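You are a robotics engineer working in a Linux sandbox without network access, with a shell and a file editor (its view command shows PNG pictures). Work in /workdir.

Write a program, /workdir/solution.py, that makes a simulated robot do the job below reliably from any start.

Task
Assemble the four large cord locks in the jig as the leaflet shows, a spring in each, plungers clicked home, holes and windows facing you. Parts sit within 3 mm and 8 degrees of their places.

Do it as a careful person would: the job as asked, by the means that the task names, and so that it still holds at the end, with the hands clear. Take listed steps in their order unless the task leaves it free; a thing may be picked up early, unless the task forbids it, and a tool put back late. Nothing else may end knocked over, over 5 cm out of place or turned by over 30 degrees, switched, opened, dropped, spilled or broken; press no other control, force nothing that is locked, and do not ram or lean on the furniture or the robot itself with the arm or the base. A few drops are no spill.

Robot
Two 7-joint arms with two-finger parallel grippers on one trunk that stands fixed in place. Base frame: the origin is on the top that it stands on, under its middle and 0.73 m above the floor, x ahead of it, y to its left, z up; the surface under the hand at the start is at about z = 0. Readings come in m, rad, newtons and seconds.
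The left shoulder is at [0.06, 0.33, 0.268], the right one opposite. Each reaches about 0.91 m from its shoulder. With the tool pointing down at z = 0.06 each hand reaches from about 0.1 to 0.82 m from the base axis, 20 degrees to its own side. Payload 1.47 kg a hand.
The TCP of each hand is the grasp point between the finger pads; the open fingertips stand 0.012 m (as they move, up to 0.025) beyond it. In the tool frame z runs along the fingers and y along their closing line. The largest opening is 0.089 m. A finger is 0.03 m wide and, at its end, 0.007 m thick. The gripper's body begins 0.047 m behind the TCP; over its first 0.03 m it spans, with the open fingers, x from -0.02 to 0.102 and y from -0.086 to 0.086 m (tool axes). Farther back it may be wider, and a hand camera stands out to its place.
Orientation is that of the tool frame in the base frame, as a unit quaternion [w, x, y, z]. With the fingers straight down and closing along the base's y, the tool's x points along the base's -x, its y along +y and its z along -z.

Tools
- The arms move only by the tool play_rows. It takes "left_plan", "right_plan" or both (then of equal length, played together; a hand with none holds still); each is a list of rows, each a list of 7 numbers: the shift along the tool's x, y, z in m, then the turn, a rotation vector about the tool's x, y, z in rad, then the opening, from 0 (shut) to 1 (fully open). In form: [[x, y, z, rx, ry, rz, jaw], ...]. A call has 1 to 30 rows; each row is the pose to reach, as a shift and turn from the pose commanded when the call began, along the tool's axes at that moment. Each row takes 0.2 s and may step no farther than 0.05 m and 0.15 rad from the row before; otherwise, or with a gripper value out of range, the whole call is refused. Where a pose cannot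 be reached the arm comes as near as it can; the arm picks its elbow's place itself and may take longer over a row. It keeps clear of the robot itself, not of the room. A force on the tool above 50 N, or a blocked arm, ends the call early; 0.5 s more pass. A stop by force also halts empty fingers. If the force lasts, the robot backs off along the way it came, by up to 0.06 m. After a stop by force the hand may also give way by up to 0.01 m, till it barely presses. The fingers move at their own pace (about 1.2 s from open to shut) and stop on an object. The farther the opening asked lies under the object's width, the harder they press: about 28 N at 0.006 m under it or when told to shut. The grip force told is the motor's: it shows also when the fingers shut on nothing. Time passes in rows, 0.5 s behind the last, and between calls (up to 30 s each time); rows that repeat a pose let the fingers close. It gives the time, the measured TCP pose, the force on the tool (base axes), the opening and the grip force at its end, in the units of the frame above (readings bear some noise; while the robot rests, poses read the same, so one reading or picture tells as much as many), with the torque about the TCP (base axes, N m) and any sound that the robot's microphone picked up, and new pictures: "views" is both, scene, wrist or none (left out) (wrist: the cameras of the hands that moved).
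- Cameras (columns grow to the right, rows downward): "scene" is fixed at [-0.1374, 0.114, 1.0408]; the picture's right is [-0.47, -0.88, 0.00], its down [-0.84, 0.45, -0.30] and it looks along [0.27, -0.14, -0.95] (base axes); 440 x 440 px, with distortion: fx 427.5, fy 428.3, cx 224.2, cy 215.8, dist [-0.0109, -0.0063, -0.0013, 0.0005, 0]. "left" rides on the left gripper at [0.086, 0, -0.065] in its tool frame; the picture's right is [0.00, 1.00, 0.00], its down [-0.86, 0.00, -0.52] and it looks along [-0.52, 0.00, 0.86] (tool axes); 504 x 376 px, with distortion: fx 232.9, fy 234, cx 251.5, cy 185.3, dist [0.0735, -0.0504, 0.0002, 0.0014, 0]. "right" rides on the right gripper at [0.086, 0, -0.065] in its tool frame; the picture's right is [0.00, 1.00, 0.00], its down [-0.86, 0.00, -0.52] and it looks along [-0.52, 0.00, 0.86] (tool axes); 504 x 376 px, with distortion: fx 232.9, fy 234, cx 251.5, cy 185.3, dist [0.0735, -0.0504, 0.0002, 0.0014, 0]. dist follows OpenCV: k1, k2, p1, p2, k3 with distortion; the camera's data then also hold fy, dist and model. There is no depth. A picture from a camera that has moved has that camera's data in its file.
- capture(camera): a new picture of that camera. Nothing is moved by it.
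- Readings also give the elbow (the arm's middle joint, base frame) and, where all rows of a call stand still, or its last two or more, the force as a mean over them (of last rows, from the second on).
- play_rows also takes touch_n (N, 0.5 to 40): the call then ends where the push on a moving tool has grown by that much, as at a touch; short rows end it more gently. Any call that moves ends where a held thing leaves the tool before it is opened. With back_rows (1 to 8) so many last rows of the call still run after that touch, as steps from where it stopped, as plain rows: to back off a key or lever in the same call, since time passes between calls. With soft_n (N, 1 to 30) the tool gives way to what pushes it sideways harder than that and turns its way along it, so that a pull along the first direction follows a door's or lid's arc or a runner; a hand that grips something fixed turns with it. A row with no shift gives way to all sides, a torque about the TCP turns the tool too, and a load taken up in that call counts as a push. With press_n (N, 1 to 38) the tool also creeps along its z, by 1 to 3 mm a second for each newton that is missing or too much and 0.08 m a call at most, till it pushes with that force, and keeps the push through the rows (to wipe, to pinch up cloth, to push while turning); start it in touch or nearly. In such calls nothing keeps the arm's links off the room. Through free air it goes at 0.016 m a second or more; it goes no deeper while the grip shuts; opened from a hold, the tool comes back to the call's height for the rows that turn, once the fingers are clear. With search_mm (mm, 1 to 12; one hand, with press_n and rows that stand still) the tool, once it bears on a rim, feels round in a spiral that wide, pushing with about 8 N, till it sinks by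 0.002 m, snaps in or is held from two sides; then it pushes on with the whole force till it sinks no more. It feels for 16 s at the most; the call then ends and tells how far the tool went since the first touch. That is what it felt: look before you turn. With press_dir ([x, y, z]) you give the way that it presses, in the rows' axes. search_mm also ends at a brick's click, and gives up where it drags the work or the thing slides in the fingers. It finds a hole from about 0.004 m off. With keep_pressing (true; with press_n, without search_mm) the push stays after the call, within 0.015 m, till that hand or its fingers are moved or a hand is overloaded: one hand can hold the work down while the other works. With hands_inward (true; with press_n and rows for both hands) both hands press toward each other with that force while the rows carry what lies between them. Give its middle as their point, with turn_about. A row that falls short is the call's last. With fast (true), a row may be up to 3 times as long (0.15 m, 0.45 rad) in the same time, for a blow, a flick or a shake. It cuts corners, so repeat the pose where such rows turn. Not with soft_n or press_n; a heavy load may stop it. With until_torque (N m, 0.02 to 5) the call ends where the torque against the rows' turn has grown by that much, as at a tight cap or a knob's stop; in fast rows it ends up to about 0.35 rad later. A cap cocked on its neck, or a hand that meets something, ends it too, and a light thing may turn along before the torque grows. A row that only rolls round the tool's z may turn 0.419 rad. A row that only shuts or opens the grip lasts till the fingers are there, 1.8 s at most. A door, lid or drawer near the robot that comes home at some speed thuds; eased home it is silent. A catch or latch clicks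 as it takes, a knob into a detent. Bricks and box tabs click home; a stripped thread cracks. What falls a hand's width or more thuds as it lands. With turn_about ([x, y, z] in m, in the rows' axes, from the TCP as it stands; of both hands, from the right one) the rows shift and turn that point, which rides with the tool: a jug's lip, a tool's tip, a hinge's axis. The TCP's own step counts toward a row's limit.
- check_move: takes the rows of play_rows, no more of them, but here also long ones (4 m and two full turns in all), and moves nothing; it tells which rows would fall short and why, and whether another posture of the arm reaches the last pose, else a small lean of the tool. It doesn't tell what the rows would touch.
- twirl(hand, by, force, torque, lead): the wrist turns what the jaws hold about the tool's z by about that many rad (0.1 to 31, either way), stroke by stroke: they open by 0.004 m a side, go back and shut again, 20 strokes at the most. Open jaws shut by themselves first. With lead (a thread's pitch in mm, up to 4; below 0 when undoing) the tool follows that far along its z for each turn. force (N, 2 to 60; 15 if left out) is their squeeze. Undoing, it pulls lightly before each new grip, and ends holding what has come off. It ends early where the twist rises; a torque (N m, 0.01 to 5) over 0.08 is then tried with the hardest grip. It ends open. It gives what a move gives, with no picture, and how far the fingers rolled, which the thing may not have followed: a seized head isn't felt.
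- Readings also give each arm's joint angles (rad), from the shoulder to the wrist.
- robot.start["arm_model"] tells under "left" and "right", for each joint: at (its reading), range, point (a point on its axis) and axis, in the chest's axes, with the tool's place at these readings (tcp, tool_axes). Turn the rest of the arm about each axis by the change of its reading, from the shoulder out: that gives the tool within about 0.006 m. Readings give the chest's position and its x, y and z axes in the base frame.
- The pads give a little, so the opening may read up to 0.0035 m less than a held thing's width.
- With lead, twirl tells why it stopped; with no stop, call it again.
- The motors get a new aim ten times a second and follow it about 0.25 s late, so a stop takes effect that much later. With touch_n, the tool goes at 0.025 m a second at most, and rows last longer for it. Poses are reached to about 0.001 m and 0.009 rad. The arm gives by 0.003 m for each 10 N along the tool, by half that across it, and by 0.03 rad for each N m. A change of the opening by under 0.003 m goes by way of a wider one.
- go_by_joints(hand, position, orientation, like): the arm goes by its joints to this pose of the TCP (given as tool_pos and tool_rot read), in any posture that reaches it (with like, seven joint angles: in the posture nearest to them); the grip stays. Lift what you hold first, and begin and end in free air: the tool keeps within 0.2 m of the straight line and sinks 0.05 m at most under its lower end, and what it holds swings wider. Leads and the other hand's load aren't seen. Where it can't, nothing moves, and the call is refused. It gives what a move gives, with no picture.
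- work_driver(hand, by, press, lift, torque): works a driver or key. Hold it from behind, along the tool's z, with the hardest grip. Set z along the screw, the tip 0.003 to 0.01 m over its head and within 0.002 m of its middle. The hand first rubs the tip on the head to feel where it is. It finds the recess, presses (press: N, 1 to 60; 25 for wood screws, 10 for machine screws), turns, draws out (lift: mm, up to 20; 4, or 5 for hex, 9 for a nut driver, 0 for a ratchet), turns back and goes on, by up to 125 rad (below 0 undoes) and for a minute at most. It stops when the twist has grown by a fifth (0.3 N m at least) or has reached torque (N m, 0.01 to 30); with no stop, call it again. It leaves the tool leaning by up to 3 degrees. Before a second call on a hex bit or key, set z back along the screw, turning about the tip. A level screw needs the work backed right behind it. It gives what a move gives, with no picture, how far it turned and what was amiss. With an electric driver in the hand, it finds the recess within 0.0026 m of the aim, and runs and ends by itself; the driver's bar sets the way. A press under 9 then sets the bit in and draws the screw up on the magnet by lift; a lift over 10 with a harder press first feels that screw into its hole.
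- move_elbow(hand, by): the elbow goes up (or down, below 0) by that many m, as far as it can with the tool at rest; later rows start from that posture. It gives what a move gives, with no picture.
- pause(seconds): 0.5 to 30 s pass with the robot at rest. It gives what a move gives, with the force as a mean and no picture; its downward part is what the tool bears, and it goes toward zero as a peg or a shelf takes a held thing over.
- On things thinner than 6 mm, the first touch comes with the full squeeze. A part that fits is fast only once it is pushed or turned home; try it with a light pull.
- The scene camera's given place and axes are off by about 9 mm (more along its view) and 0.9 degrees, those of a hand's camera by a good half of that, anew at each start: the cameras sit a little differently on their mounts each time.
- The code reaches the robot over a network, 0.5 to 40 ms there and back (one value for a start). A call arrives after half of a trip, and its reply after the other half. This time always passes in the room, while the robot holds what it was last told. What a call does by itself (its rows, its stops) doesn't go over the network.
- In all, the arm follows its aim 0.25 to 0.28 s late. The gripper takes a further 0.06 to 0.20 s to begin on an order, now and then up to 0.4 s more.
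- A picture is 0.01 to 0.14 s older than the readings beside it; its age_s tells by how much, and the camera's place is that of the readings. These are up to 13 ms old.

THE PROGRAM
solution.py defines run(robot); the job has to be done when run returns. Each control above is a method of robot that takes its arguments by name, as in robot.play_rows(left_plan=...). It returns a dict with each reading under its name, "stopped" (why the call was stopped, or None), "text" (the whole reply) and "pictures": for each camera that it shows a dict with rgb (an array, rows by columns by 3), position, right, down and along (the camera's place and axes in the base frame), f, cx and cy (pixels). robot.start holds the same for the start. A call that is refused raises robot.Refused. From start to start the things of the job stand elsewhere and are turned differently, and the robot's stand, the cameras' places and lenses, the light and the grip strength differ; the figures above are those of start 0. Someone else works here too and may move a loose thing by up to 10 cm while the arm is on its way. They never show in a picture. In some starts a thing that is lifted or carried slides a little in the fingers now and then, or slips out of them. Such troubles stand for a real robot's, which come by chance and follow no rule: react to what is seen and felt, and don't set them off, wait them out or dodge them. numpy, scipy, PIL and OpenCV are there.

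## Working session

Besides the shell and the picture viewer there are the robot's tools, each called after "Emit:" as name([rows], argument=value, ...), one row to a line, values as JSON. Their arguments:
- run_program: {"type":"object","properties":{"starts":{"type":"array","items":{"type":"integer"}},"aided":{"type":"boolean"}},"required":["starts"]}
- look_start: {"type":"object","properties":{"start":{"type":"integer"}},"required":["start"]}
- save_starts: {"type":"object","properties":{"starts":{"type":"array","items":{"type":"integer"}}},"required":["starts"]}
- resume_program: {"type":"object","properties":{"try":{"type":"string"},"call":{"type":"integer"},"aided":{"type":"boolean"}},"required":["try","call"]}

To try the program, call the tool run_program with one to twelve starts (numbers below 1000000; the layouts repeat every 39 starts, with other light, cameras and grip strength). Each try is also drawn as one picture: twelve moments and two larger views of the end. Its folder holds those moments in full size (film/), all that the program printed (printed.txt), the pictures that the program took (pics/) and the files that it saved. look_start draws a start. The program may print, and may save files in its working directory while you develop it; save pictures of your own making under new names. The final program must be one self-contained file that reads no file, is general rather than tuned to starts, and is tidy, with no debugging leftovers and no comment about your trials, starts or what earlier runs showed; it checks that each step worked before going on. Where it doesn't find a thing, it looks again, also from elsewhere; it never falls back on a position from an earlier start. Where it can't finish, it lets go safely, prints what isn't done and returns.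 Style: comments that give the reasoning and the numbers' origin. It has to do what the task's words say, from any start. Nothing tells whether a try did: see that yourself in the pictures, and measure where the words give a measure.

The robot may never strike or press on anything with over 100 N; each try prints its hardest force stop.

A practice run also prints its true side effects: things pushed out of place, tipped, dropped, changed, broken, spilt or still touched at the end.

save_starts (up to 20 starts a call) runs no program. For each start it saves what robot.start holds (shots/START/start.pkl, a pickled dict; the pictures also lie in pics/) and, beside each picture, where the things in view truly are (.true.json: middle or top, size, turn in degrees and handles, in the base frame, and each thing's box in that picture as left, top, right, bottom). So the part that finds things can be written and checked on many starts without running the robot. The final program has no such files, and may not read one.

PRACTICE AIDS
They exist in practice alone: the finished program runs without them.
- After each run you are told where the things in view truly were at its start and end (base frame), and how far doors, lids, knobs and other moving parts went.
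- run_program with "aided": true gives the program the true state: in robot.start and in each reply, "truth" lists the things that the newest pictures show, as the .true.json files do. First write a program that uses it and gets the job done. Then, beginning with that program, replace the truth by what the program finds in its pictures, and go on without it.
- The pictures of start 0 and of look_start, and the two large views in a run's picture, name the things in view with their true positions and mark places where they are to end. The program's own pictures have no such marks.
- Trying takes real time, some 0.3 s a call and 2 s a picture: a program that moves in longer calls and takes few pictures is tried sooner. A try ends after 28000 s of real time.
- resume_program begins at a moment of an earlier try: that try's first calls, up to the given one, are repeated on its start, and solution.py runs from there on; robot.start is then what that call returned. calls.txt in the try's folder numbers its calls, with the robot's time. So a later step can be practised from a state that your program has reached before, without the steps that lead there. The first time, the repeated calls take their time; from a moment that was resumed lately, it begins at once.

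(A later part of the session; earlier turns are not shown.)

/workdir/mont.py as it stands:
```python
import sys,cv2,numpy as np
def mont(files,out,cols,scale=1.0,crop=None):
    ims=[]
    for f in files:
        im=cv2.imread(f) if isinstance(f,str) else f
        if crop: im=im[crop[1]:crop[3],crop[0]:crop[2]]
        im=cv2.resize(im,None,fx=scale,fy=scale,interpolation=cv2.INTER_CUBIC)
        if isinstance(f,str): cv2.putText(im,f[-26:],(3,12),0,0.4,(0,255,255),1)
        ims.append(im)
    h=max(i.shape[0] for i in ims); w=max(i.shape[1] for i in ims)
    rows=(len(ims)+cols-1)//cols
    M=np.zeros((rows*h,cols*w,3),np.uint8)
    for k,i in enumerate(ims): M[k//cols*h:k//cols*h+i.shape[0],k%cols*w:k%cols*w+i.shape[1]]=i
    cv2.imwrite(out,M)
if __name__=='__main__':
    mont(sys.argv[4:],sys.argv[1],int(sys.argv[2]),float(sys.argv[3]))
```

```bash
cd /workdir && cat src/d_vision.py src/d_zcal.py src/e_bench.py
```

```text
# ---------------------------------------------------------------- finding the jig

def ring_response(field, radius):
    """At each pixel, how much of a circle of this radius (in pixels) the edges draw round it."""
    rows, columns = np.mgrid[-int(radius) - 2:int(radius) + 3, -int(radius) - 2:int(radius) + 3]
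    weight = np.maximum(1 - np.abs(np.hypot(rows, columns) - radius), 0)
    kernel = weight / weight.sum() * np.exp(2j * np.arctan2(rows, columns))
    return cv2.filter2D(field[..., 0], -1, kernel.real) + cv2.filter2D(field[..., 1], -1, kernel.imag)


def plan_view(view, image, xs, ys, z):
    """The image as it would look from straight above if all were at height z; x runs down the rows."""
    return view.read(view.project(grid(xs, ys, [z])), image).reshape(len(xs), len(ys), *image.shape[2:])


def peaks(score, apart, floor):
    """Indices of the local maxima above `floor`, the highest first."""
    found = np.argwhere((score == ndimage.maximum_filter(score, apart)) & (score > floor))
    return found[np.argsort(-score[tuple(found.T)])]


def nest_places(centres, yaws):
    across = (1.5 - np.arange(len(LOCK_COLOURS)))[:, None] * NEST_PITCH
    return centres[..., None, :] + across * heading(np.asarray(yaws) + np.pi / 2)[..., None, :]


def fit_nests(view, centre, yaw, reach):
    """Where, within `reach` of this guess, the picture draws four nests best: (score, centre, yaw)."""
    step = 1.5 * MM
    span = np.arange(-0.14, 0.14, step)
    plan = plan_view(view, view.logs, centre[0] + span, centre[1] + span, JIG_SIZE[2])
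    rings = ring_response(edge_field(plan, 1.0, 0.02), (NEST_RADIUS - 0.7 * MM) / step)
    shifts = np.arange(-reach, reach, step)
    options = grid(shifts, shifts, [0.0], yaw + np.arange(-6, 6.1, 1) * DEG)
    cells = (nest_places(options[:, :3], options[:, 3])[..., :2] - span[0]) / step
    scores = np.sort(view.read(cells[..., ::-1], rings), axis=1)[:, :3].mean(1)  # the weakest three decide
    best = np.argmax(scores)
    return scores[best], centre + options[best, :3], options[best, 3]


def find_jig(view):
    """The jig's centre and yaw, or None. The yellow block is easy to spot; the nests tell its front."""
    step = 4 * MM
    xs, ys = np.arange(-0.2, 0.9, step), np.arange(-0.9, 0.9, step)
    yellow = plan_view(view, view.logs[..., 1] - view.logs[..., 2], xs, ys, BLOCK_SIZE[2])
    window = grid(*[np.arange(-26, 27) * step] * 2, [0.0])

    def mean_over(yaw, ahead, left, half_length):
        inside = (np.abs(window @ turn(yaw * UP) - [ahead, left, 0])[:, :2] < [0.01, half_length]).all(1)
        return cv2.filter2D(yellow, -1, (inside / inside.sum()).reshape(53, 53))

    yaws = np.arange(0, 180, 5) * DEG
    contrast = np.array([
        np.minimum(*[mean_over(yaw, 0, side * 0.033, 0.033) for side in (-1, 1)])
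        - np.max([mean_over(yaw, side * 0.033, 0, 0.066) for side in (-1, 1)]
                 + [mean_over(yaw, 0, side * 0.092, 0.008) for side in (-1, 1)], axis=0) for yaw in yaws])
    contrast *= view.in_frame(view.project(grid(xs, ys, [0.0]))).reshape(yellow.shape)
    fits = []
    for row, column in peaks(contrast.max(0), 15, 0.1)[:6]:
        for yaw in yaws[contrast[:, row, column].argmax()] + np.array([0, np.pi]):
            fits.append(fit_nests(view, np.array([xs[row], ys[column], 0]) - BLOCK_BEHIND_JIG * heading(yaw), yaw, 0.025))
    score, centre, yaw = max(fits, key=lambda fit: fit[0], default=(0, None, None))
    return (centre, wrap(yaw)) if score > 0.3 else None


# ---------------------------------------------------------------- calibrating a hand camera

# Edges of a finger that stand out against the bench, measured in calibrated pictures: from, to (in mm:
# x as the tool's, y out from the pad's face, z from the fingertip), strokes, widest opening at which it shows.
FINGER_EDGES = [((15.9, 2.7, -2.7), (15.9, 6.4, -2.7), 4, 1), ((15.9, 7.2, -4.2), (15.9, 7.2, -12.7), 8, 1),
                ((8.4, 13.9, -15.4), (8.4, 13.9, -27), 10, 0.05), ((8.4, 9.7, -13.9), (8.4, 13.2, -13.9), 3, 0.03),
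                ((-14.5, -0.4, -35), (-14.5, -0.4, -5), 14, 1), ((-11, -0.4, -1.85), (11, -0.4, -1.85), 10, 1)]


def finger_outline(opening):
    one = np.concatenate([line(a, b, count) for a, b, count, widest in FINGER_EDGES if opening < widest]) * MM
    one += [0, opening / 2, fingertip(opening)]
    return np.concatenate([one, one * [1, -1, 1]])


def jig_outline():
    """The top edges of the jig, its nests and the block, in the jig's frame."""
    corners = np.array([[0.5, 0.5, 1], [-0.5, 0.5, 1], [-0.5, -0.5, 1], [0.5, -0.5, 1]])
    nests = [arc(at_height(place, JIG_SIZE[2]), *NEST_RADIUS * np.eye(3)[:2], 24) for place in nest_places(np.zeros(3), 0.0)]
    return np.concatenate([polygon(corners * JIG_SIZE, 24), *nests,
                           polygon(corners * BLOCK_SIZE, 16) + [BLOCK_BEHIND_JIG, 0, 0]])


MOUNT_SPREAD = np.array([4 * MM, 4 * MM, 6 * MM, 0.4 * DEG, 0.4 * DEG, 0.4 * DEG])  # from the description


def finger_traces(views, mount):
    for view in views:
        view.set_mount(mount)
    return [(view, *view.trace(view.from_tool(finger_outline(view.opening)))) for view in views]


def calibrate(views):
    """The camera's mounting error, from where the fingers show. It is exact near the fingers."""
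    shifts = grid(np.arange(-12, 12.1, 1), np.arange(-12, 12.1, 1), np.arange(-20, 20.1, 2)) * MM
    scores = 0
    for view in views:
        view.set_mount(np.zeros(6))
        outline = view.from_tool(finger_outline(view.opening))[::2]
        scores += view.support(*view.trace(outline - (shifts @ view.axes.T)[:, None, None]), 1.4).mean(1)
    mount = fit_outlines(lambda x: finger_traces(views, x), np.r_[shifts[np.argmax(scores)], 0, 0, 0],
                         MOUNT_SPREAD * [1, 1, 1, 0.01, 0.01, 0.01], (3, 2, 1.5))
    finger_traces(views, mount)
    return mount


def fit_jig(views, mount, centre, yaw):
    """The camera's mounting error and the jig's centre and yaw, together, from views all round it."""
    _, centre, yaw = max((fit_nests(view, centre, yaw, 0.035) for view in views), key=lambda fit: fit[0])
    outline = jig_outline()

    def trace(x):
        placed = outline @ turn(x[8] * UP).T + [x[6], x[7], 0]
        return finger_traces(views, x[:6]) + [(view, *view.trace(placed)) for view in views]

    x = fit_outlines(trace, np.r_[mount, centre[:2], yaw], np.r_[MOUNT_SPREAD, 0.01, 0.01, 3 * DEG], (6, 5, 4, 3, 2, 2, 1.5))
    trace(x)
    return x[:6], np.r_[x[6:8], 0], x[8]


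# ---------------------------------------------------------------- the map of the bench

@dataclass(eq=False)
class Nest:
    number: int
    colour: str
    centre: np.ndarray
    parts: dict = field(default_factory=dict)  # what has been put in, by kind


class Bench:
    """Where the jig, the parts and the obstacles are. Obstacles are kept as balls (x, y, z, r)."""

    # The leaflet stands 0.16 m or more behind the jig, leaning back by 1 in 2. Cartons and spools
    # begin 0.26 m behind the jig, and all of it is lower than 0.29 m.
    LEAFLET_FOOT, LEAFLET_HALF_WIDTH, LEAFLET_SLOPE = 0.16, 0.215, 0.5
    STOCK_FRONT, STOCK_HEIGHT = 0.26, 0.29

    def __init__(self, centre, yaw):
        self.parts = []
        self.bumps = np.zeros((0, 4))  # things that the fingers met and no picture explained
        self.leaflet_foot = self.LEAFLET_FOOT
        self.nests = [Nest(i + 1, colour, centre) for i, colour in enumerate(LOCK_COLOURS)]
        self.place_jig(centre, yaw)

    def place_jig(self, centre, yaw):
        self.centre, self.yaw, self.axes = centre, yaw, turn(yaw * UP)
        for i, nest in enumerate(self.nests):
            nest.centre = self.from_jig([0, (1.5 - i) * NEST_PITCH, 0])

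    def from_jig(self, points):
        return self.centre + np.asarray(points) @ self.axes.T

    def to_jig(self, points):
        return (points - self.centre) @ self.axes

    def add(self, part):
        """Enter a part in place of whatever was thought to be there."""
        self.forget(part)
        self.parts.append(part)
        ahead, left, _ = self.to_jig(part.centre)
        if abs(left) < self.LEAFLET_HALF_WIDTH and part.belief >= CERTAIN:  # a part that is in sight is not under the leaflet
            self.leaflet_foot = max(self.leaflet_foot, min(ahead + 0.025, 0.2))

    def forget(self, part):
        self.parts = [other for other in self.parts if not other.overlaps(part)]

    def fixed_balls(self):
        def slab(size, ahead=0.0, left=0.0):
            x, y = (np.linspace(-s / 2, s / 2, int(s / 0.004) + 2) for s in size[:2])
            return grid(x + ahead, y + left, [size[2]], [0.0])

        tab_middle = (JIG_SIZE[1] + TAB_SIZE[1]) / 2
        leaflet = grid([0.0], np.linspace(-1, 1, 22) * (self.LEAFLET_HALF_WIDTH - 0.01),
                       np.arange(0.04, 0.275, 0.02), [0.01])
        leaflet[:, 0] = self.leaflet_foot + 0.011 + self.LEAFLET_SLOPE * leaflet[:, 2]
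        balls = np.concatenate([slab(JIG_SIZE), slab(TAB_SIZE, left=tab_middle), slab(TAB_SIZE, left=-tab_middle),
                                slab(BLOCK_SIZE, ahead=BLOCK_BEHIND_JIG), leaflet])
        balls[:, :3] = self.from_jig(balls[:, :3])
        heights = np.arange(0.0, 0.3, 0.02)
        columns = [grid(base[:1], base[1:2], heights, [0.052]) for base in ARM_BASES.values()]
        flanges = [np.c_[base + 0.056 * heading(np.arange(40) * 9 * DEG) + 0.004 * UP, np.full(40, 0.008)]
                   for base in ARM_BASES.values()]
        pole = [grid([0.0], [0.0], heights, [0.025]), [[0, 0, 0, POLE_FOOT_RADIUS]],
                grid([0.03, 0.045, 0.06], [-0.014, 0, 0.014], [0.1], [0.016])]  # with its plate
        return np.concatenate([balls, *columns, *flanges, *pole])

    def clearance(self, poses, opening, ignoring=None):
        """The hand's distance from the nearest obstacle at each pose, counted up to 20 mm."""
        parts = self.parts + [part for nest in self.nests for part in nest.parts.values()]
        balls = np.concatenate([self.fixed_balls(), self.bumps]
                               + [part.balls() for part in parts
                                  if part.belief > 0 and not (ignoring and part.overlaps(ignoring))])
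        corners, axes, limit = hand_corners(poses, opening), tool_axes(poses), 0.02
        local = self.to_jig(corners)
        to_stock = np.maximum(self.STOCK_FRONT - local[..., 0], local[..., 2] - self.STOCK_HEIGHT)
        gap = np.minimum(np.minimum(to_stock, local[..., 2]).min(1), limit)
        for (low, high), box in zip(hand_boxes(opening), np.split(corners, corners.shape[1] // 8, axis=1)):
            reach = limit + balls[:, 3:]
            near = balls[((balls[:, :3] > box.min((0, 1)) - reach) & (balls[:, :3] < box.max((0, 1)) + reach)).all(1)]
            if len(near):
                inside = (near[:, :3] - poses[:, None, :3]) @ axes
                outside = np.linalg.norm(inside - np.clip(inside, low, high), axis=-1)
                gap = np.minimum(gap, (outside - near[:, 3]).min(1))
        return gap

    def hides(self, camera, points):
        """Is the jig, a lock in it, the block or the robot in the line of sight?"""
        box = np.array([[-0.5, -0.5, 0], [0.5, 0.5, 1]])
        lock = np.array([2 * SHELL.radius, 2 * SHELL.radius, FOOT_IN_JIG[PLUNGER] + PLUNGER.height])
        jig = np.array([box * JIG_SIZE, box * BLOCK_SIZE + [BLOCK_BEHIND_JIG, 0, 0],
                        *(box * lock + self.to_jig(nest.centre) for nest in self.nests if nest.parts)])
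        robot = [[base - [0.05, 0.05, 0], base + [0.05, 0.05, 0.3]] for base in ARM_BASES.values()]
        robot += [[[-0.04, -0.04, 0], [0.04, 0.04, 0.1]], [[-0.1, -0.03, 0.09], [0.075, 0.03, 0.11]]]
        return (crosses_boxes(self.to_jig(camera), self.to_jig(points), jig)
                | crosses_boxes(camera, points, np.array(robot)))

    def is_open_bench(self, points, margin=0.0):
        """Could a loose part be here, this far from the jig, the block, the leaflet and the robot?"""
        ahead, left, _ = np.moveaxis(np.abs(self.to_jig(points)), -1, 0)
        behind = self.to_jig(points)[..., 0]
        taken = (ahead < JIG_SIZE[0] / 2 + margin) & (left < JIG_SIZE[1] / 2 + margin)
        taken |= (ahead < TAB_SIZE[0] / 2 + margin) & (left < JIG_SIZE[1] / 2 + TAB_SIZE[1] + margin)
        taken |= (np.abs(behind - BLOCK_BEHIND_JIG) < BLOCK_SIZE[0] / 2 + margin) & (left < BLOCK_SIZE[1] / 2 + margin)
        taken |= behind > np.where(left < self.LEAFLET_HALF_WIDTH, 0.19, self.STOCK_FRONT) - margin
        taken |= level_distance(points, np.zeros(3)) < POLE_FOOT_RADIUS + margin
        for base in ARM_BASES.values():
            taken |= level_distance(points, base) < ARM_FOOT_RADIUS + margin
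        return ~taken
```

```bash
cd /workdir && cat src/e_see.py src/e_study.py; cat ld.py
```

```text
# ---------------------------------------------------------------- seeing parts

def neighbours(image, scale, step):
    """The image as it is one `step` (m, to the right and down) away; `scale` gives the pixels to a metre."""
    rows, columns = np.indices(scale.shape, np.float32)
    return cv2.remap(image, columns + float(step[0]) * scale, rows + float(step[1]) * scale, cv2.INTER_NEAREST,
                     borderMode=cv2.BORDER_REPLICATE)


def oddness(view, scale):
    """How much each pixel differs from those 3 to 9 mm away, in the direction where it differs least.

    Plain ground, soft shadows and straight edges all go on unchanged in some direction; small things do not.
    """
    sharp, soft = (cv2.GaussianBlur(view.logs, (0, 0), blur) for blur in (0.6, 0.9))
    leeway = cv2.morphologyEx(soft, cv2.MORPH_GRADIENT, np.ones((3, 3))) / 4  # for pixels right on an edge
    ground, thirds = np.dstack([soft, leeway.mean(-1)]), np.full(3, 1 / 3, np.float32)
    least = np.inf
    for way in heading(np.arange(16) * np.pi / 8):
        others = [neighbours(ground, scale, far * way) for far in (3 * MM, 6 * MM, 9 * MM)]
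        differences = (np.abs(sharp - other[..., :3]) @ thirds - other[..., 3] for other in others)
        least = np.minimum(least, sum(np.maximum(difference, 0) for difference in differences) / 3)
    return np.sqrt(cv2.GaussianBlur(least, (0, 0), 0.8))


class Scene:
    """A hand camera's view of the bench, prepared for finding the loose parts in it."""

    RANGE = 0.3  # farther off, a spring is under 6 pixels wide

    def __init__(self, view, bench):
        self.view, self.bench = view, bench
        drop = -view.rays(np.dstack(np.indices((view.height, view.width))[::-1]))[..., 2]
        self.scale = (view.focal[0] * np.maximum(drop, 0.05) / (view.place[2] - 7 * MM)).astype(np.float32)
        self.odd = oddness(view, self.scale)
        sharp, soft = (cv2.GaussianBlur(view.logs.mean(-1), (0, 0), blur) for blur in (0.5, 1.5))
        self.grain = cv2.GaussianBlur(np.abs(sharp - soft), (0, 0), 0.8) + 0.002
        corners = np.maximum(cv2.cornerMinEigenVal(sharp, 3), 0) ** 0.25
        self.busy = corners / (cv2.dilate(cv2.GaussianBlur(corners, (0, 0), 1.5), np.ones((21, 21))) + 0.05)
        # `clear` is 0 where the fingers or the top of the jig would hide a loose part.
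        clear, slices = np.ones_like(self.odd), np.linspace(-0.5, 0.5, 9)  # slices, as the lens bends long edges
        solids = [view.from_tool(grid(*box.T)) for box in hand_boxes(view.opening)[:FINGER_BOXES]]
        solids += [bench.from_jig(grid([-0.5, 0.5], pair, [1]) * JIG_SIZE) for pair in zip(slices, slices[1:])]
        for corners in solids:
            if ((corners - view.place) @ view.axes[:, 2] > 0.01).all():
                cv2.fillConvexPoly(clear, cv2.convexHull(view.project(corners).round().astype(np.int32)), 0)
        self.clear = cv2.erode(clear, np.ones((3, 3)), borderValue=0)

    def pixel_size(self, point):
        return np.linalg.norm(point - self.view.place, axis=-1).mean() / self.view.focal[0]

    def ring(self, part, grown):
        return self.view.project(part.silhouette(self.view.place, grown).mean(-2))

    def mean(self, values, pixels, least=1e-3):
        """The mean over the pixels that are not hidden, of which there should be the share `least`."""
        shown = self.view.read(pixels, self.clear)
        return (values * shown).mean(-1) / np.maximum(shown.mean(-1), least)

    def support(self, outline):
        pixels, normals = self.view.trace(outline)
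        return self.mean(self.view.support(pixels, normals, 1.4), pixels, 0.7)

    def fit(self, part):
        """How well the part explains the picture, at each of its centres: 0 is not at all, 1 is very well."""
        edges = self.support(part.silhouette(self.view.place))
        if part.kind is not SPRING:
            return edges

        def level(grown, least):
            pixels = self.ring(part, grown)
            return self.mean(self.view.read(pixels, self.busy), pixels, least)

        # A spring has no clean edge: it is mainly a busy patch on plain ground.
        inside = 0.7 * level(-0.7 * MM, 0.7) + 0.3 * level(-2.3 * MM, 0.7)
        return edges + 2 * (inside - level(0.7 * MM + 2 * self.pixel_size(part.centre), 1e-3))

    def slide(self, part, through, reach):
        """Where, near the line of sight through a point, the part fits best at its own height: (fit, part)."""
        camera, pixel = self.view.place, self.pixel_size(through)
        coarse = max(2 * pixel, reach / 6)
        for reach, step in ((reach, coarse), (0.7 * coarse, 0.23 * coarse)):
            sight = unit(through - camera)
            side, span = unit(np.cross(sight, UP) + 1e-9), np.arange(-reach, reach + step / 2, step)
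            rays = through - camera + grid(span, span) @ [side, np.cross(sight, side)]
            centres = camera + rays * (part.centre[2] - camera[2]) / np.minimum(rays[:, 2:], -1e-6)
            scores = self.fit(replace(part, centre=centres))
            through = centres[np.argmax(scores)]
        return scores.max(), replace(part, centre=through)

    def rate(self, part, fit):
        """Give the part its colour and its belief. The weights are logistic fits to labelled pictures."""
        view = self.view
        inner = np.concatenate([self.ring(part, -share * part.kind.radius) for share in (0.2, 0.4, 0.6)])
        outer = self.ring(part, 5 * MM)
        inner, outer = (pixels[view.read(pixels, self.clear) > 0.5] for pixels in (inner, outer))
        if min(len(inner) / 3, len(outer)) < 10 or not self.bench.is_open_bench(part.centre, part.kind.radius - 3 * MM):
            return replace(part, belief=-np.inf)
        (red, green, blue), ground = np.median(view.read(inner, view.logs), axis=0), view.read(outer, view.logs)
        odd = np.percentile(view.read(inner, self.odd), 25)
        off_hue = abs(red - green - 0.55 * (green - blue))  # grey, beige and wood all lie on this line
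        lighter = green - np.median(ground[:, 1])
        if part.kind is not SPRING:
            bore = 8 * max(self.support(part.mouth()) - 0.25, 0) if part.kind is SHELL else 0
            colour = "beige" if red - blue + 0.2 * lighter > 0.05 else "black"
            return replace(part, colour=colour, belief=28 * fit + 55 * odd - 22 * off_hue + bore - 22)
        # Steel wire is finely striped, a little bluer than any ground, and makes it about 30 % darker.
        stripes = np.log(np.percentile(view.read(inner, self.grain), 30) / np.percentile(view.read(outer, self.grain), 70))
        redder = np.clip(red - green - np.percentile(ground[:, 0] - ground[:, 1], 20), -0.08, 0.08)
        return replace(part, belief=2.5 * stripes - 45 * redder - 15 * abs(lighter + 0.3) - 13 * off_hue + 23 * odd - 4.5)

    def best(self, kind, point, reach):
        """The likeliest part of this kind near `point`, standing or lying."""
        fit, part = self.slide(Part(kind, None, kind.height / 2 * UP), point, reach)
        if kind is not SHELL and fit > 0.25:
            lying = [Part(kind, None, kind.radius * UP, heading(yaw)) for yaw in np.arange(0, 180, 22.5) * DEG]
            other_fit, other = max((self.slide(one, part.centre, 4 * MM) for one in lying), key=lambda one: one[0])
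            if other_fit > fit + LYING:  # one that lies along the line of sight looks much like one that stands
                fit, part = other_fit, other
        return self.rate(part, fit)

    def identify(self, point):
        """The likeliest part of any kind near `point`. The larger goes first, since bits of it look like the smaller."""
        tried = []
        for kind in (SHELL, PLUNGER, SPRING):
            tried.append(self.best(kind, point, 0.8 * kind.radius + 4 * MM))
            if tried[-1].belief > 0.5:
                break
        return max(tried, key=lambda part: part.belief)

    def refined(self, part):
        """The part with its outline fitted to a fraction of a pixel."""
        if part.kind is SPRING:
            return part
        with_bore = part.kind is SHELL and self.support(part.mouth()) > 0.35

        def moved(x):
            return replace(part, centre=part.centre + [*x[:2], 0], axis=turn(x[2] * UP) @ part.axis)

        def outline(x):
            return np.concatenate([moved(x).silhouette(self.view.place)] + ([moved(x).mouth()] if with_bore else []))

        shown = self.view.read(self.view.trace(outline(np.zeros(3)))[0], self.clear) > 0.5
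        return moved(fit_outlines(lambda x: [(self.view, *self.view.trace(outline(x)[shown]))],
                                  np.zeros(3), [2 * MM, 2 * MM, 15 * DEG], (2, 1.5, 1.5)))

    def hole_fits(self, part, holes):
        """How well the picture draws the hole or window at the near end of each of these directions."""
        holes = holes * np.sign(holes @ (self.view.place - part.centre) + 1e-9)[:, None]
        edges, outward = part.hole_edges(holes)
        facing = np.clip(outward @ unit(self.view.place - part.centre) / 0.3, 0, 1)
        pixels, normals = self.view.trace(edges)
        return self.mean(facing * sum(self.view.support(pixels, normals, blur) for blur in BLURS) / len(BLURS), pixels, 0.7)

    def within_range(self, points):
        sight = points - self.view.place
        return ((np.linalg.norm(sight, axis=-1) < self.RANGE) & (unit(sight)[..., 2] < -0.3)
                & ~self.bench.hides(self.view.place, points))

    def shows(self, part):
        """Would the whole of this part be in sight?"""
        return self.within_range(part.centre) and self.view.read(self.ring(part, 0), self.clear).mean() > 0.85

    def covers(self, part, point):
        """Does this point fall on the part in the picture?"""
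        sight = unit(point - self.view.place)
        return (np.linalg.norm(np.cross(part.balls()[:, :3] - point, sight), axis=1) < part.kind.radius + 4 * MM).any()

    def candidates(self):
        """Points of the open bench, at a part's height, where something stands out; the plainest first."""
        view, near = self.view, np.clip(np.log2(self.scale / 900) / 1.5, 0, 1)
        odd = sum(share * cv2.GaussianBlur(self.odd * self.clear, (0, 0), blur) for share, blur in ((1 - near, 2), (near, 6)))
        ridge = np.max([neighbours(odd, self.scale, 12 * MM * way) + neighbours(odd, self.scale, -12 * MM * way)
                        for way in heading(np.arange(12) * np.pi / 12)], axis=0) / 2
        rays = view.rays(peaks((odd - ridge) * self.clear, 11, 0.05)[:, ::-1])
        points = view.place + rays * (7 * MM - view.place[2]) / np.minimum(rays[:, 2:], -1e-6)
        return points[self.within_range(points) & self.bench.is_open_bench(points)]

    def parts(self):
        """All that may be a part."""
        found = []
        for point in self.candidates()[:30]:
            if not any(part.belief > 0 and self.covers(part, point) for part in found):
                found.append(self.identify(point))
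        found.sort(key=lambda part: -part.kind.radius * 1e4 * (part.belief > 0.5) - part.belief)
        kept = []
        for part in found:
            if part.belief > -4 and not any(self.covers(other, part.centre) for other in kept):
                kept.append(part)
        return [part for part in kept if self.shows(part)]


LYING = 0.1
BLURS=(0.7,1.4)


class Study:
    """Close looks at one part from several sides, and what they say together."""

    OBLIQUE = 40 * DEG  # seen from this far aside, a plunger's window moves most as it turns

    def __init__(self, part):
        self.part, self.looks, self.hole_score = part, [], 0.0

    def add(self, scene, weight=1.0):
        """Take in another picture. False if it does not show the part about where it should be."""
        seen = scene.best(self.part.kind, self.part.centre, 8 * MM) if self.looks else scene.identify(self.part.centre)
        if seen.belief < -3:
            return False
        seen = scene.refined(seen)
        self.looks.append((scene, seen, weight))
        # Across the line of sight a picture is about three times as exact as along it.
        sights = heading(self.directions())
        weights = [weight * (np.eye(3) - 0.9 * np.outer(sight, sight)) for (_, _, weight), sight in zip(self.looks, sights)]
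        centre = np.linalg.solve(sum(weights), sum(w @ seen.centre for w, (_, seen, _) in zip(weights, self.looks)))
        _, first, _ = self.looks[0]
        self.part = replace(first, centre=centre, hole=self.find_hole(), belief=CERTAIN)
        return True

    def directions(self):
        return np.array([bearing(seen.centre - scene.view.place) for scene, seen, _ in self.looks])

    def find_hole(self):
        if self.looks[0][1].kind is SPRING:
            return None
        yaws = np.arange(180) * DEG
        scores = np.array([scene.hole_fits(seen, heading(yaws)) for scene, seen, _ in self.looks])
        total = scores.sum(0)
        best = np.argmax(total)
        offsets = wrap(yaws - yaws[best], np.pi)
        crest = np.maximum(total - 0.8 * total[best], 1e-9) * (np.abs(offsets) < 12 * DEG)
        self.hole_score = scores[:, best].max()
        return heading(yaws[best] + crest @ offsets / crest.sum())

    def wanted(self):
        """The directions, modulo 180 degrees, from which another look is needed."""
        kind, hole, taken = self.part.kind, self.part.hole, self.directions()
        if kind is PLUNGER and hole is not None:
            wanted, leeway = bearing(hole) + np.array([self.OBLIQUE, -self.OBLIQUE]), 20 * DEG
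        elif not self.looks:
            return np.arange(12) * 15 * DEG if hole is None else bearing(hole)[None]
        elif kind is SHELL and self.hole_score > 0.5:
            return np.zeros(0)
        else:
            wanted, leeway = taken[:1] + np.pi / 2, 45 * DEG
        return wanted[(np.abs(wrap(wanted[:, None] - taken, np.pi)) > leeway).all(1)]
import os
os.environ['OMP_NUM_THREADS']=os.environ['OPENBLAS_NUM_THREADS']='1'
import glob,pickle,sys,time
exec(''.join(open(f).read() for f in sorted(glob.glob('/workdir/src/*.py'))))
from mont import mont
np.set_printoptions(suppress=True,precision=4,linewidth=200)
def load(n): return pickle.load(open(glob.glob(f'/workdir/runs/{int(n):03d}_*/log.pkl')[0],'rb'))
def locks(pic): return [t for t in pic['truth'] if 'lock ' in t['name'] and 'leaflet' not in t['name']]
def loads(name): return pickle.load(open(f'/workdir/runs/{name}/log.pkl','rb'))
def crop(v,c,half,size=200,gamma=0.7,flip=True):
    p=v.project(np.array(c,float)); h=half*v.focal[0]/np.linalg.norm(np.array(c)-v.place); g=np.linspace(-h,h,size)
    X,Y=np.meshgrid(g,g); im=cv2.remap(v.rgb,(p[0]+X).astype('f4'),(p[1]+Y).astype('f4'),cv2.INTER_CUBIC)
    im=(255*(np.clip(im,0,255)/255)**gamma).astype('uint8')[...,::-1]
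    return np.ascontiguousarray(im[::-1,::-1] if flip else im)
def label(im,t): cv2.putText(im,str(t),(2,12),0,0.42,(0,0,255),1); return im
RUNS=['010_start47','010_start61','011_start41','011_start43','011_start54','011_start55','011_start60','011_start62']
def true_part(e,kind,c,tol=0.015):
    T=[t for t in locks(e['pic']) if kind in t['name'] and level_distance(t['centre'],c)<tol]
    return T[0] if T else None
import os
CAL=pickle.load(open('/workdir/cal.pkl','rb')) if os.path.exists('/workdir/cal.pkl') else {}
def entries(runs=None):
    for r in runs or RUNS:
        L=loads(r); main=L[0]['cam']
        for i,e in enumerate(L):
            if e['cam']==main:
                if r in CAL: e['mount'],e['jig']=CAL[r][0],CAL[r][1:]
                else: last=[x for x in L if x['cam']==main][-1]; e['mount'],e['jig']=last['mount'],last['jig']
                yield r,i,e
def vw(e): return View(e['pic'],e['mount'],e['opening'])

K={'shell':SHELL,'spring':SPRING,'plunger':PLUNGER}
def bn(e):
    b=Bench(*e['jig'])
    for n in b.nests:
        if any(level_distance(t['centre'],n.centre)<0.01 for t in locks(e['pic'])): n.parts={1:1}
    return b
def pmap(f,items):
    import multiprocessing as mp
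    cv2.setNumThreads(1)
    with mp.Pool(2) as p: return p.map(f,items,chunksize=4)

def mk(d): return d and Part(K[d['kind']],d['colour'],d['centre'],d['axis'],d['hole'],d['belief'])
def ents(pat):
    for f in sorted(glob.glob(f'/workdir/runs/{pat}/log.pkl')):
        r=f.split('/')[-2]; L=pickle.load(open(f,'rb'))
        for i,e in enumerate(L):
            last=[x for x in L if x['cam']==e['cam']][-1]
            if last['mount'] is None: continue
            e['mount'],e['jig']=last['mount'],L[-1]['jig']; yield r,i,e
```

```bash
cd /workdir; ls runs | tail -20; ls runs/017_start46; sed -n 1,60p runs/017_start46/printed.txt | cut -c1-220
```

```text
011_start43
011_start54
011_start55
011_start60
011_start62
012_start41
013_start55
014_start55
015_start60
016_start55
017_start42
017_start44
017_start46
017_start48
018_start42
018_start44
018_start46
018_start48
018_start49
018_start52
calls.txt
film
film.png
log.pkl
pics
poses.pkl
printed.txt
solution.py
2 [12+2.7] locate_jig/park t9 r 25 [ 286.5 -556.7  331.1] [-89.8   0. ] o 0.0889 g 0.1 F [-0.5, 0.3, -0.8] 
4 [16+2.7] locate_jig t14 l 20 [362.7 435.8 194. ] [-152.5    0. ] o 0.0886 g 0.0 F [0.7, 0.1, -0.4] 
5 [18+3.7] locate_jig t18 l 20 [331.2 390.8 110.1] [90.   0.2] o 0.0886 g 0.1 F [0.3, 0.4, -0.1] 
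     #0  
7 [25+2.8] locate_jig t24 l 19 [342.8 375.3 110.3] [-123.5    0.2] o 0.0455 g 0.1 F [-0.2, 0.7, 0.8] 
8 [28+3.9] locate_jig t28 l 18 [350.1 364.1 109.9] [-20.3  -0.2] o 0.0455 g 0.1 F [0.2, 0.0, 0.9] 
     #1  
10 [32+4.1] locate_jig t33 l 26 [311.2 370.4 110.1] [-179.7   -0.1] o 0.0197 g 0.1 F [0.3, 0.6, -0.6] 
     #2  
12 [36+3.1] locate_jig t37 l 17 [331.  350.6 110. ] [-90.   -0.1] o 0.0889 g 0.1 F [0.1, 0.0, -0.4] 
     #3  
       update_map besh4 ssp5
       update_map besh4 blpl8 ssp5
       update_map blpl8 ssp5 ssp5 ssp2 besh4
       update_map blpl8 ssp5 besh11 ssp6 ssp4
14 [84+3.9] seat_shell/fetch/find/look_somewhere_new t54 l 12 [234.2 159.3 139.4] [-134.4   -0. ] o 0.0889 g 0.0 F [0.3, 0.3, 0.0] 
     #4  
       update_map blpl8 ssp5 besh11 ssp6 ssp4 besh12 blpl6 bepl1
16 [95+4.5] seat_shell/fetch/find/look_somewhere_new t61 l 20 [330.8 616.9 140.1] [-88.7   0. ] o 0.0889 g 0.1 F [-0.1, -0.2, 0.2] 
     #5  
       update_map blpl8 besh11 ssp6 ssp4 besh12 blpl6 bepl1 blsh15 blsh15 ssp5 ssp6
18 [104+4.5] seat_shell/fetch/find/study/go_close t68 l 16 [384.4 609.4  57.4] [-90.  38.] o 0.058 g 0.1 F [-0.7, 0.3, -0.1] 
     #6 shell [0.384, 0.642, 0.011] y44 t0 
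       update_map blpl8 besh11 ssp6 ssp4 besh12 blpl6 bepl1 blsh15 ssp5 ssp6 blsh17
       add seen black shell [385.  639.8  11. ] b7.1 -> black shell [385.  639.8  11. ] b50.0 y46.8 hs0.71
20 [113+5.6] seat_shell/fetch/pick t75 l 24 [384.5 639.4  55.5] [-43.2  -0.1] o 0.0361 g 0.1 F [0.1, 0.7, 0.2] 
     #7 shell [0.384, 0.642, 0.011] y44 t0 
       add seen black shell [385.5 641.6  11. ] b18.1 -> black shell [385.3 641.7  11. ] b50.0 y45.8 hs0.69
21 [119+1.8] seat_shell/fetch/pick/close_on/straight t78 l 5 [383.5 641.9  31.1] [-43.2  -0.1] o 0.0361 g 0.0 F [-0.1, 0.2, 0.8] 
22 [121+1.7] seat_shell/fetch/pick/close_on/set_jaw t79 l 1 [384.4 642.1  31.1] [-43.2  -0.1] o 0.0273 g 10.0 F [-0.6, 0.6, 0.4] 
24 [123+5.1] seat_shell/bring_over t84 l 18 [354.9 514.4  91.8] [-124.2   -0.2] o 0.0273 g 10.1 F [0.3, 0.9, -0.1] 
25 [128+6.5] seat_shell/bring_over t87 l 17 [316.5 445.1  61.7] [-178.9    0. ] o 0.0273 g 9.5 F [-0.2, 0.5, -0.2] 
     #8 shell [0.317, 0.445, 0.042] y89 t0 tool[-0.8  0.1 19.7] held[-1.   0.  20.4]
26 [134+2.3] seat_shell/straight t89 l 3 [315.6 444.4  49.3] [-178.9    0. ] o 0.0273 g 10.4 F [-1.5, 0.1, 0.3] {'stopped': 'stopped in row 3 (left hand): the force on the tool changed by as much as was asked; the c'}
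27 [137+1.7] seat_shell/let_go/set_jaw t90 l 1 [315.5 444.4  49.3] [-178.9    0. ] o 0.0356 g 0.1 F [0.1, -0.2, 1.2] 
28 [138+2.6] seat_shell/lift/straight t92 l 6 [315.2 444.9  80.1] [-178.9    0. ] o 0.0356 g 0.0 F [0.4, 0.3, 0.2] 
     #9 shell [0.316, 0.444, 0.026] y-90 t0 
30 [141+4.2] seat_shell/fetch/find/study/go_close t96 l 16 [181.7 399.6  57.6] [-179.8   37.9] o 0.0583 g 0.1 F [0.3, 0.2, 0.3] 
     #10 shell [0.217, 0.4, 0.011] y-71 t0 
       update_map blpl8 ssp6 ssp4 besh12 blpl6 bepl1 blsh15 ssp5 ssp6 besh12
       add seen beige shell [216.2 400.1  11. ] b5.0 -> beige shell [216.2 400.1  11. ] b50.0 y-69.3 hs0.78
31 [147+1.2] seat_shell/fetch/pick/can_follow left REFUSED ['(row 21: joint 2, 4 at its end (1 is at the shoulder); short by 0.016 m and 0.0 rad; another posture of the ar']
32 [148+0.5] seat_shell/fetch/pick/can_follow left REFUSED ['(row 21: joint 2, 4 at its end (1 is at the shoulder); short by 0.016 m and 0.0 rad; another posture of the ar']
33 [149+0.7] seat_shell/fetch/pick/can_follow left REFUSED ['(row 24: joint 2, 4 at its end (1 is at the shoulder); short by 0.015 m and 0.0 rad; another posture of the ar']
34 [149+0.9] seat_shell/fetch/pick/can_follow left REFUSED ['(row 18: joint 2, 4 at its end (1 is at the shoulder); short by 0.002 m and 0.14 rad; another posture of the a']
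35 [150+0.7] seat_shell/fetch/pick/can_follow left REFUSED ['(row 16: joint 2, 4 at its end (1 is at the shoulder); short by 0.001 m and 0.07 rad; another posture of the a']
36 [151+0.6] seat_shell/fetch/pick/can_follow left REFUSED ['(row 23: joint 2, 4 at its end (1 is at the shoulder); short by 0.016 m and 0.0 rad; another posture of the ar']
37 [152+0.8] seat_shell/fetch/pick/can_follow left REFUSED ['(row 29: joint 2, 4 at its end (1 is at the shoulder); short by 0.009 m and 0.0 rad; another posture of the ar']
38 [152+0.6] seat_shell/fetch/pick/can_follow left REFUSED ['(row 27: joint 4 at its end (1 is at the shoulder); short by 0.008 m and 0.0 rad; another posture of the arm r']
39 [153+0.7] seat_shell/fetch/pick/can_follow left REFUSED ['(row 29: joint 2, 4 at its end (1 is at the shoulder); short by 0.01 m and 0.0 rad; another posture of the arm']
40 [154+0.6] seat_shell/fetch/pick/can_follow left REFUSED ['(row 21: joint 2, 4 at its end (1 is at the shoulder); short by 0.016 m and 0.0 rad; another posture of the ar']
41 [155+0.6] seat_shell/fetch/pick/can_follow left REFUSED ['(row 21: joint 2, 4 at its end (1 is at the shoulder); short by 0.016 m and 0.0 rad; another posture of the ar']
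42 [155+0.6] seat_shell/fetch/pick/can_follow left REFUSED ['(row 24: joint 2, 4 at its end (1 is at the shoulder); short by 0.015 m and 0.0 rad; another posture of the ar']
43 [156+0.8] seat_shell/fetch/pick/can_follow left REFUSED ['(row 18: joint 2, 4 at its end (1 is at the shoulder); short by 0.002 m and 0.14 rad; another posture of the a']
44 [157+0.6] seat_shell/fetch/pick/can_follow left REFUSED ['(row 16: joint 2, 4 at its end (1 is at the shoulder); short by 0.001 m and 0.07 rad; another posture of the a']
46 [158+4.8] seat_shell/fetch/pick t102 l 20 [221.1 401.8  59.1] [-159.2   15.2] o 0.0357 g 0.1 F [0.0, 0.0, 0.1] 
     #11 shell [0.217, 0.4, 0.011] y-71 t0 
       add seen beige shell [216.9 399.9  11. ] b8.6 -> beige shell [216.8 399.9  11. ] b50.0 y-69.7 hs0.73
47 [163+1.9] seat_shell/fetch/pick/close_on/straight t104 l 6 [215.6 399.3  31.6] [-159.2   15.2] o 0.0357 g 0.1 F [0.3, 1.1, 0.2] 
48 [165+1.1] seat_shell/fetch/pick/close_on/set_jaw t105 l 1 [215.7 399.3  31.6] [-159.2   15.2] o 0.0272 g 10.2 F [-0.1, 0.3, -1.5] 
```

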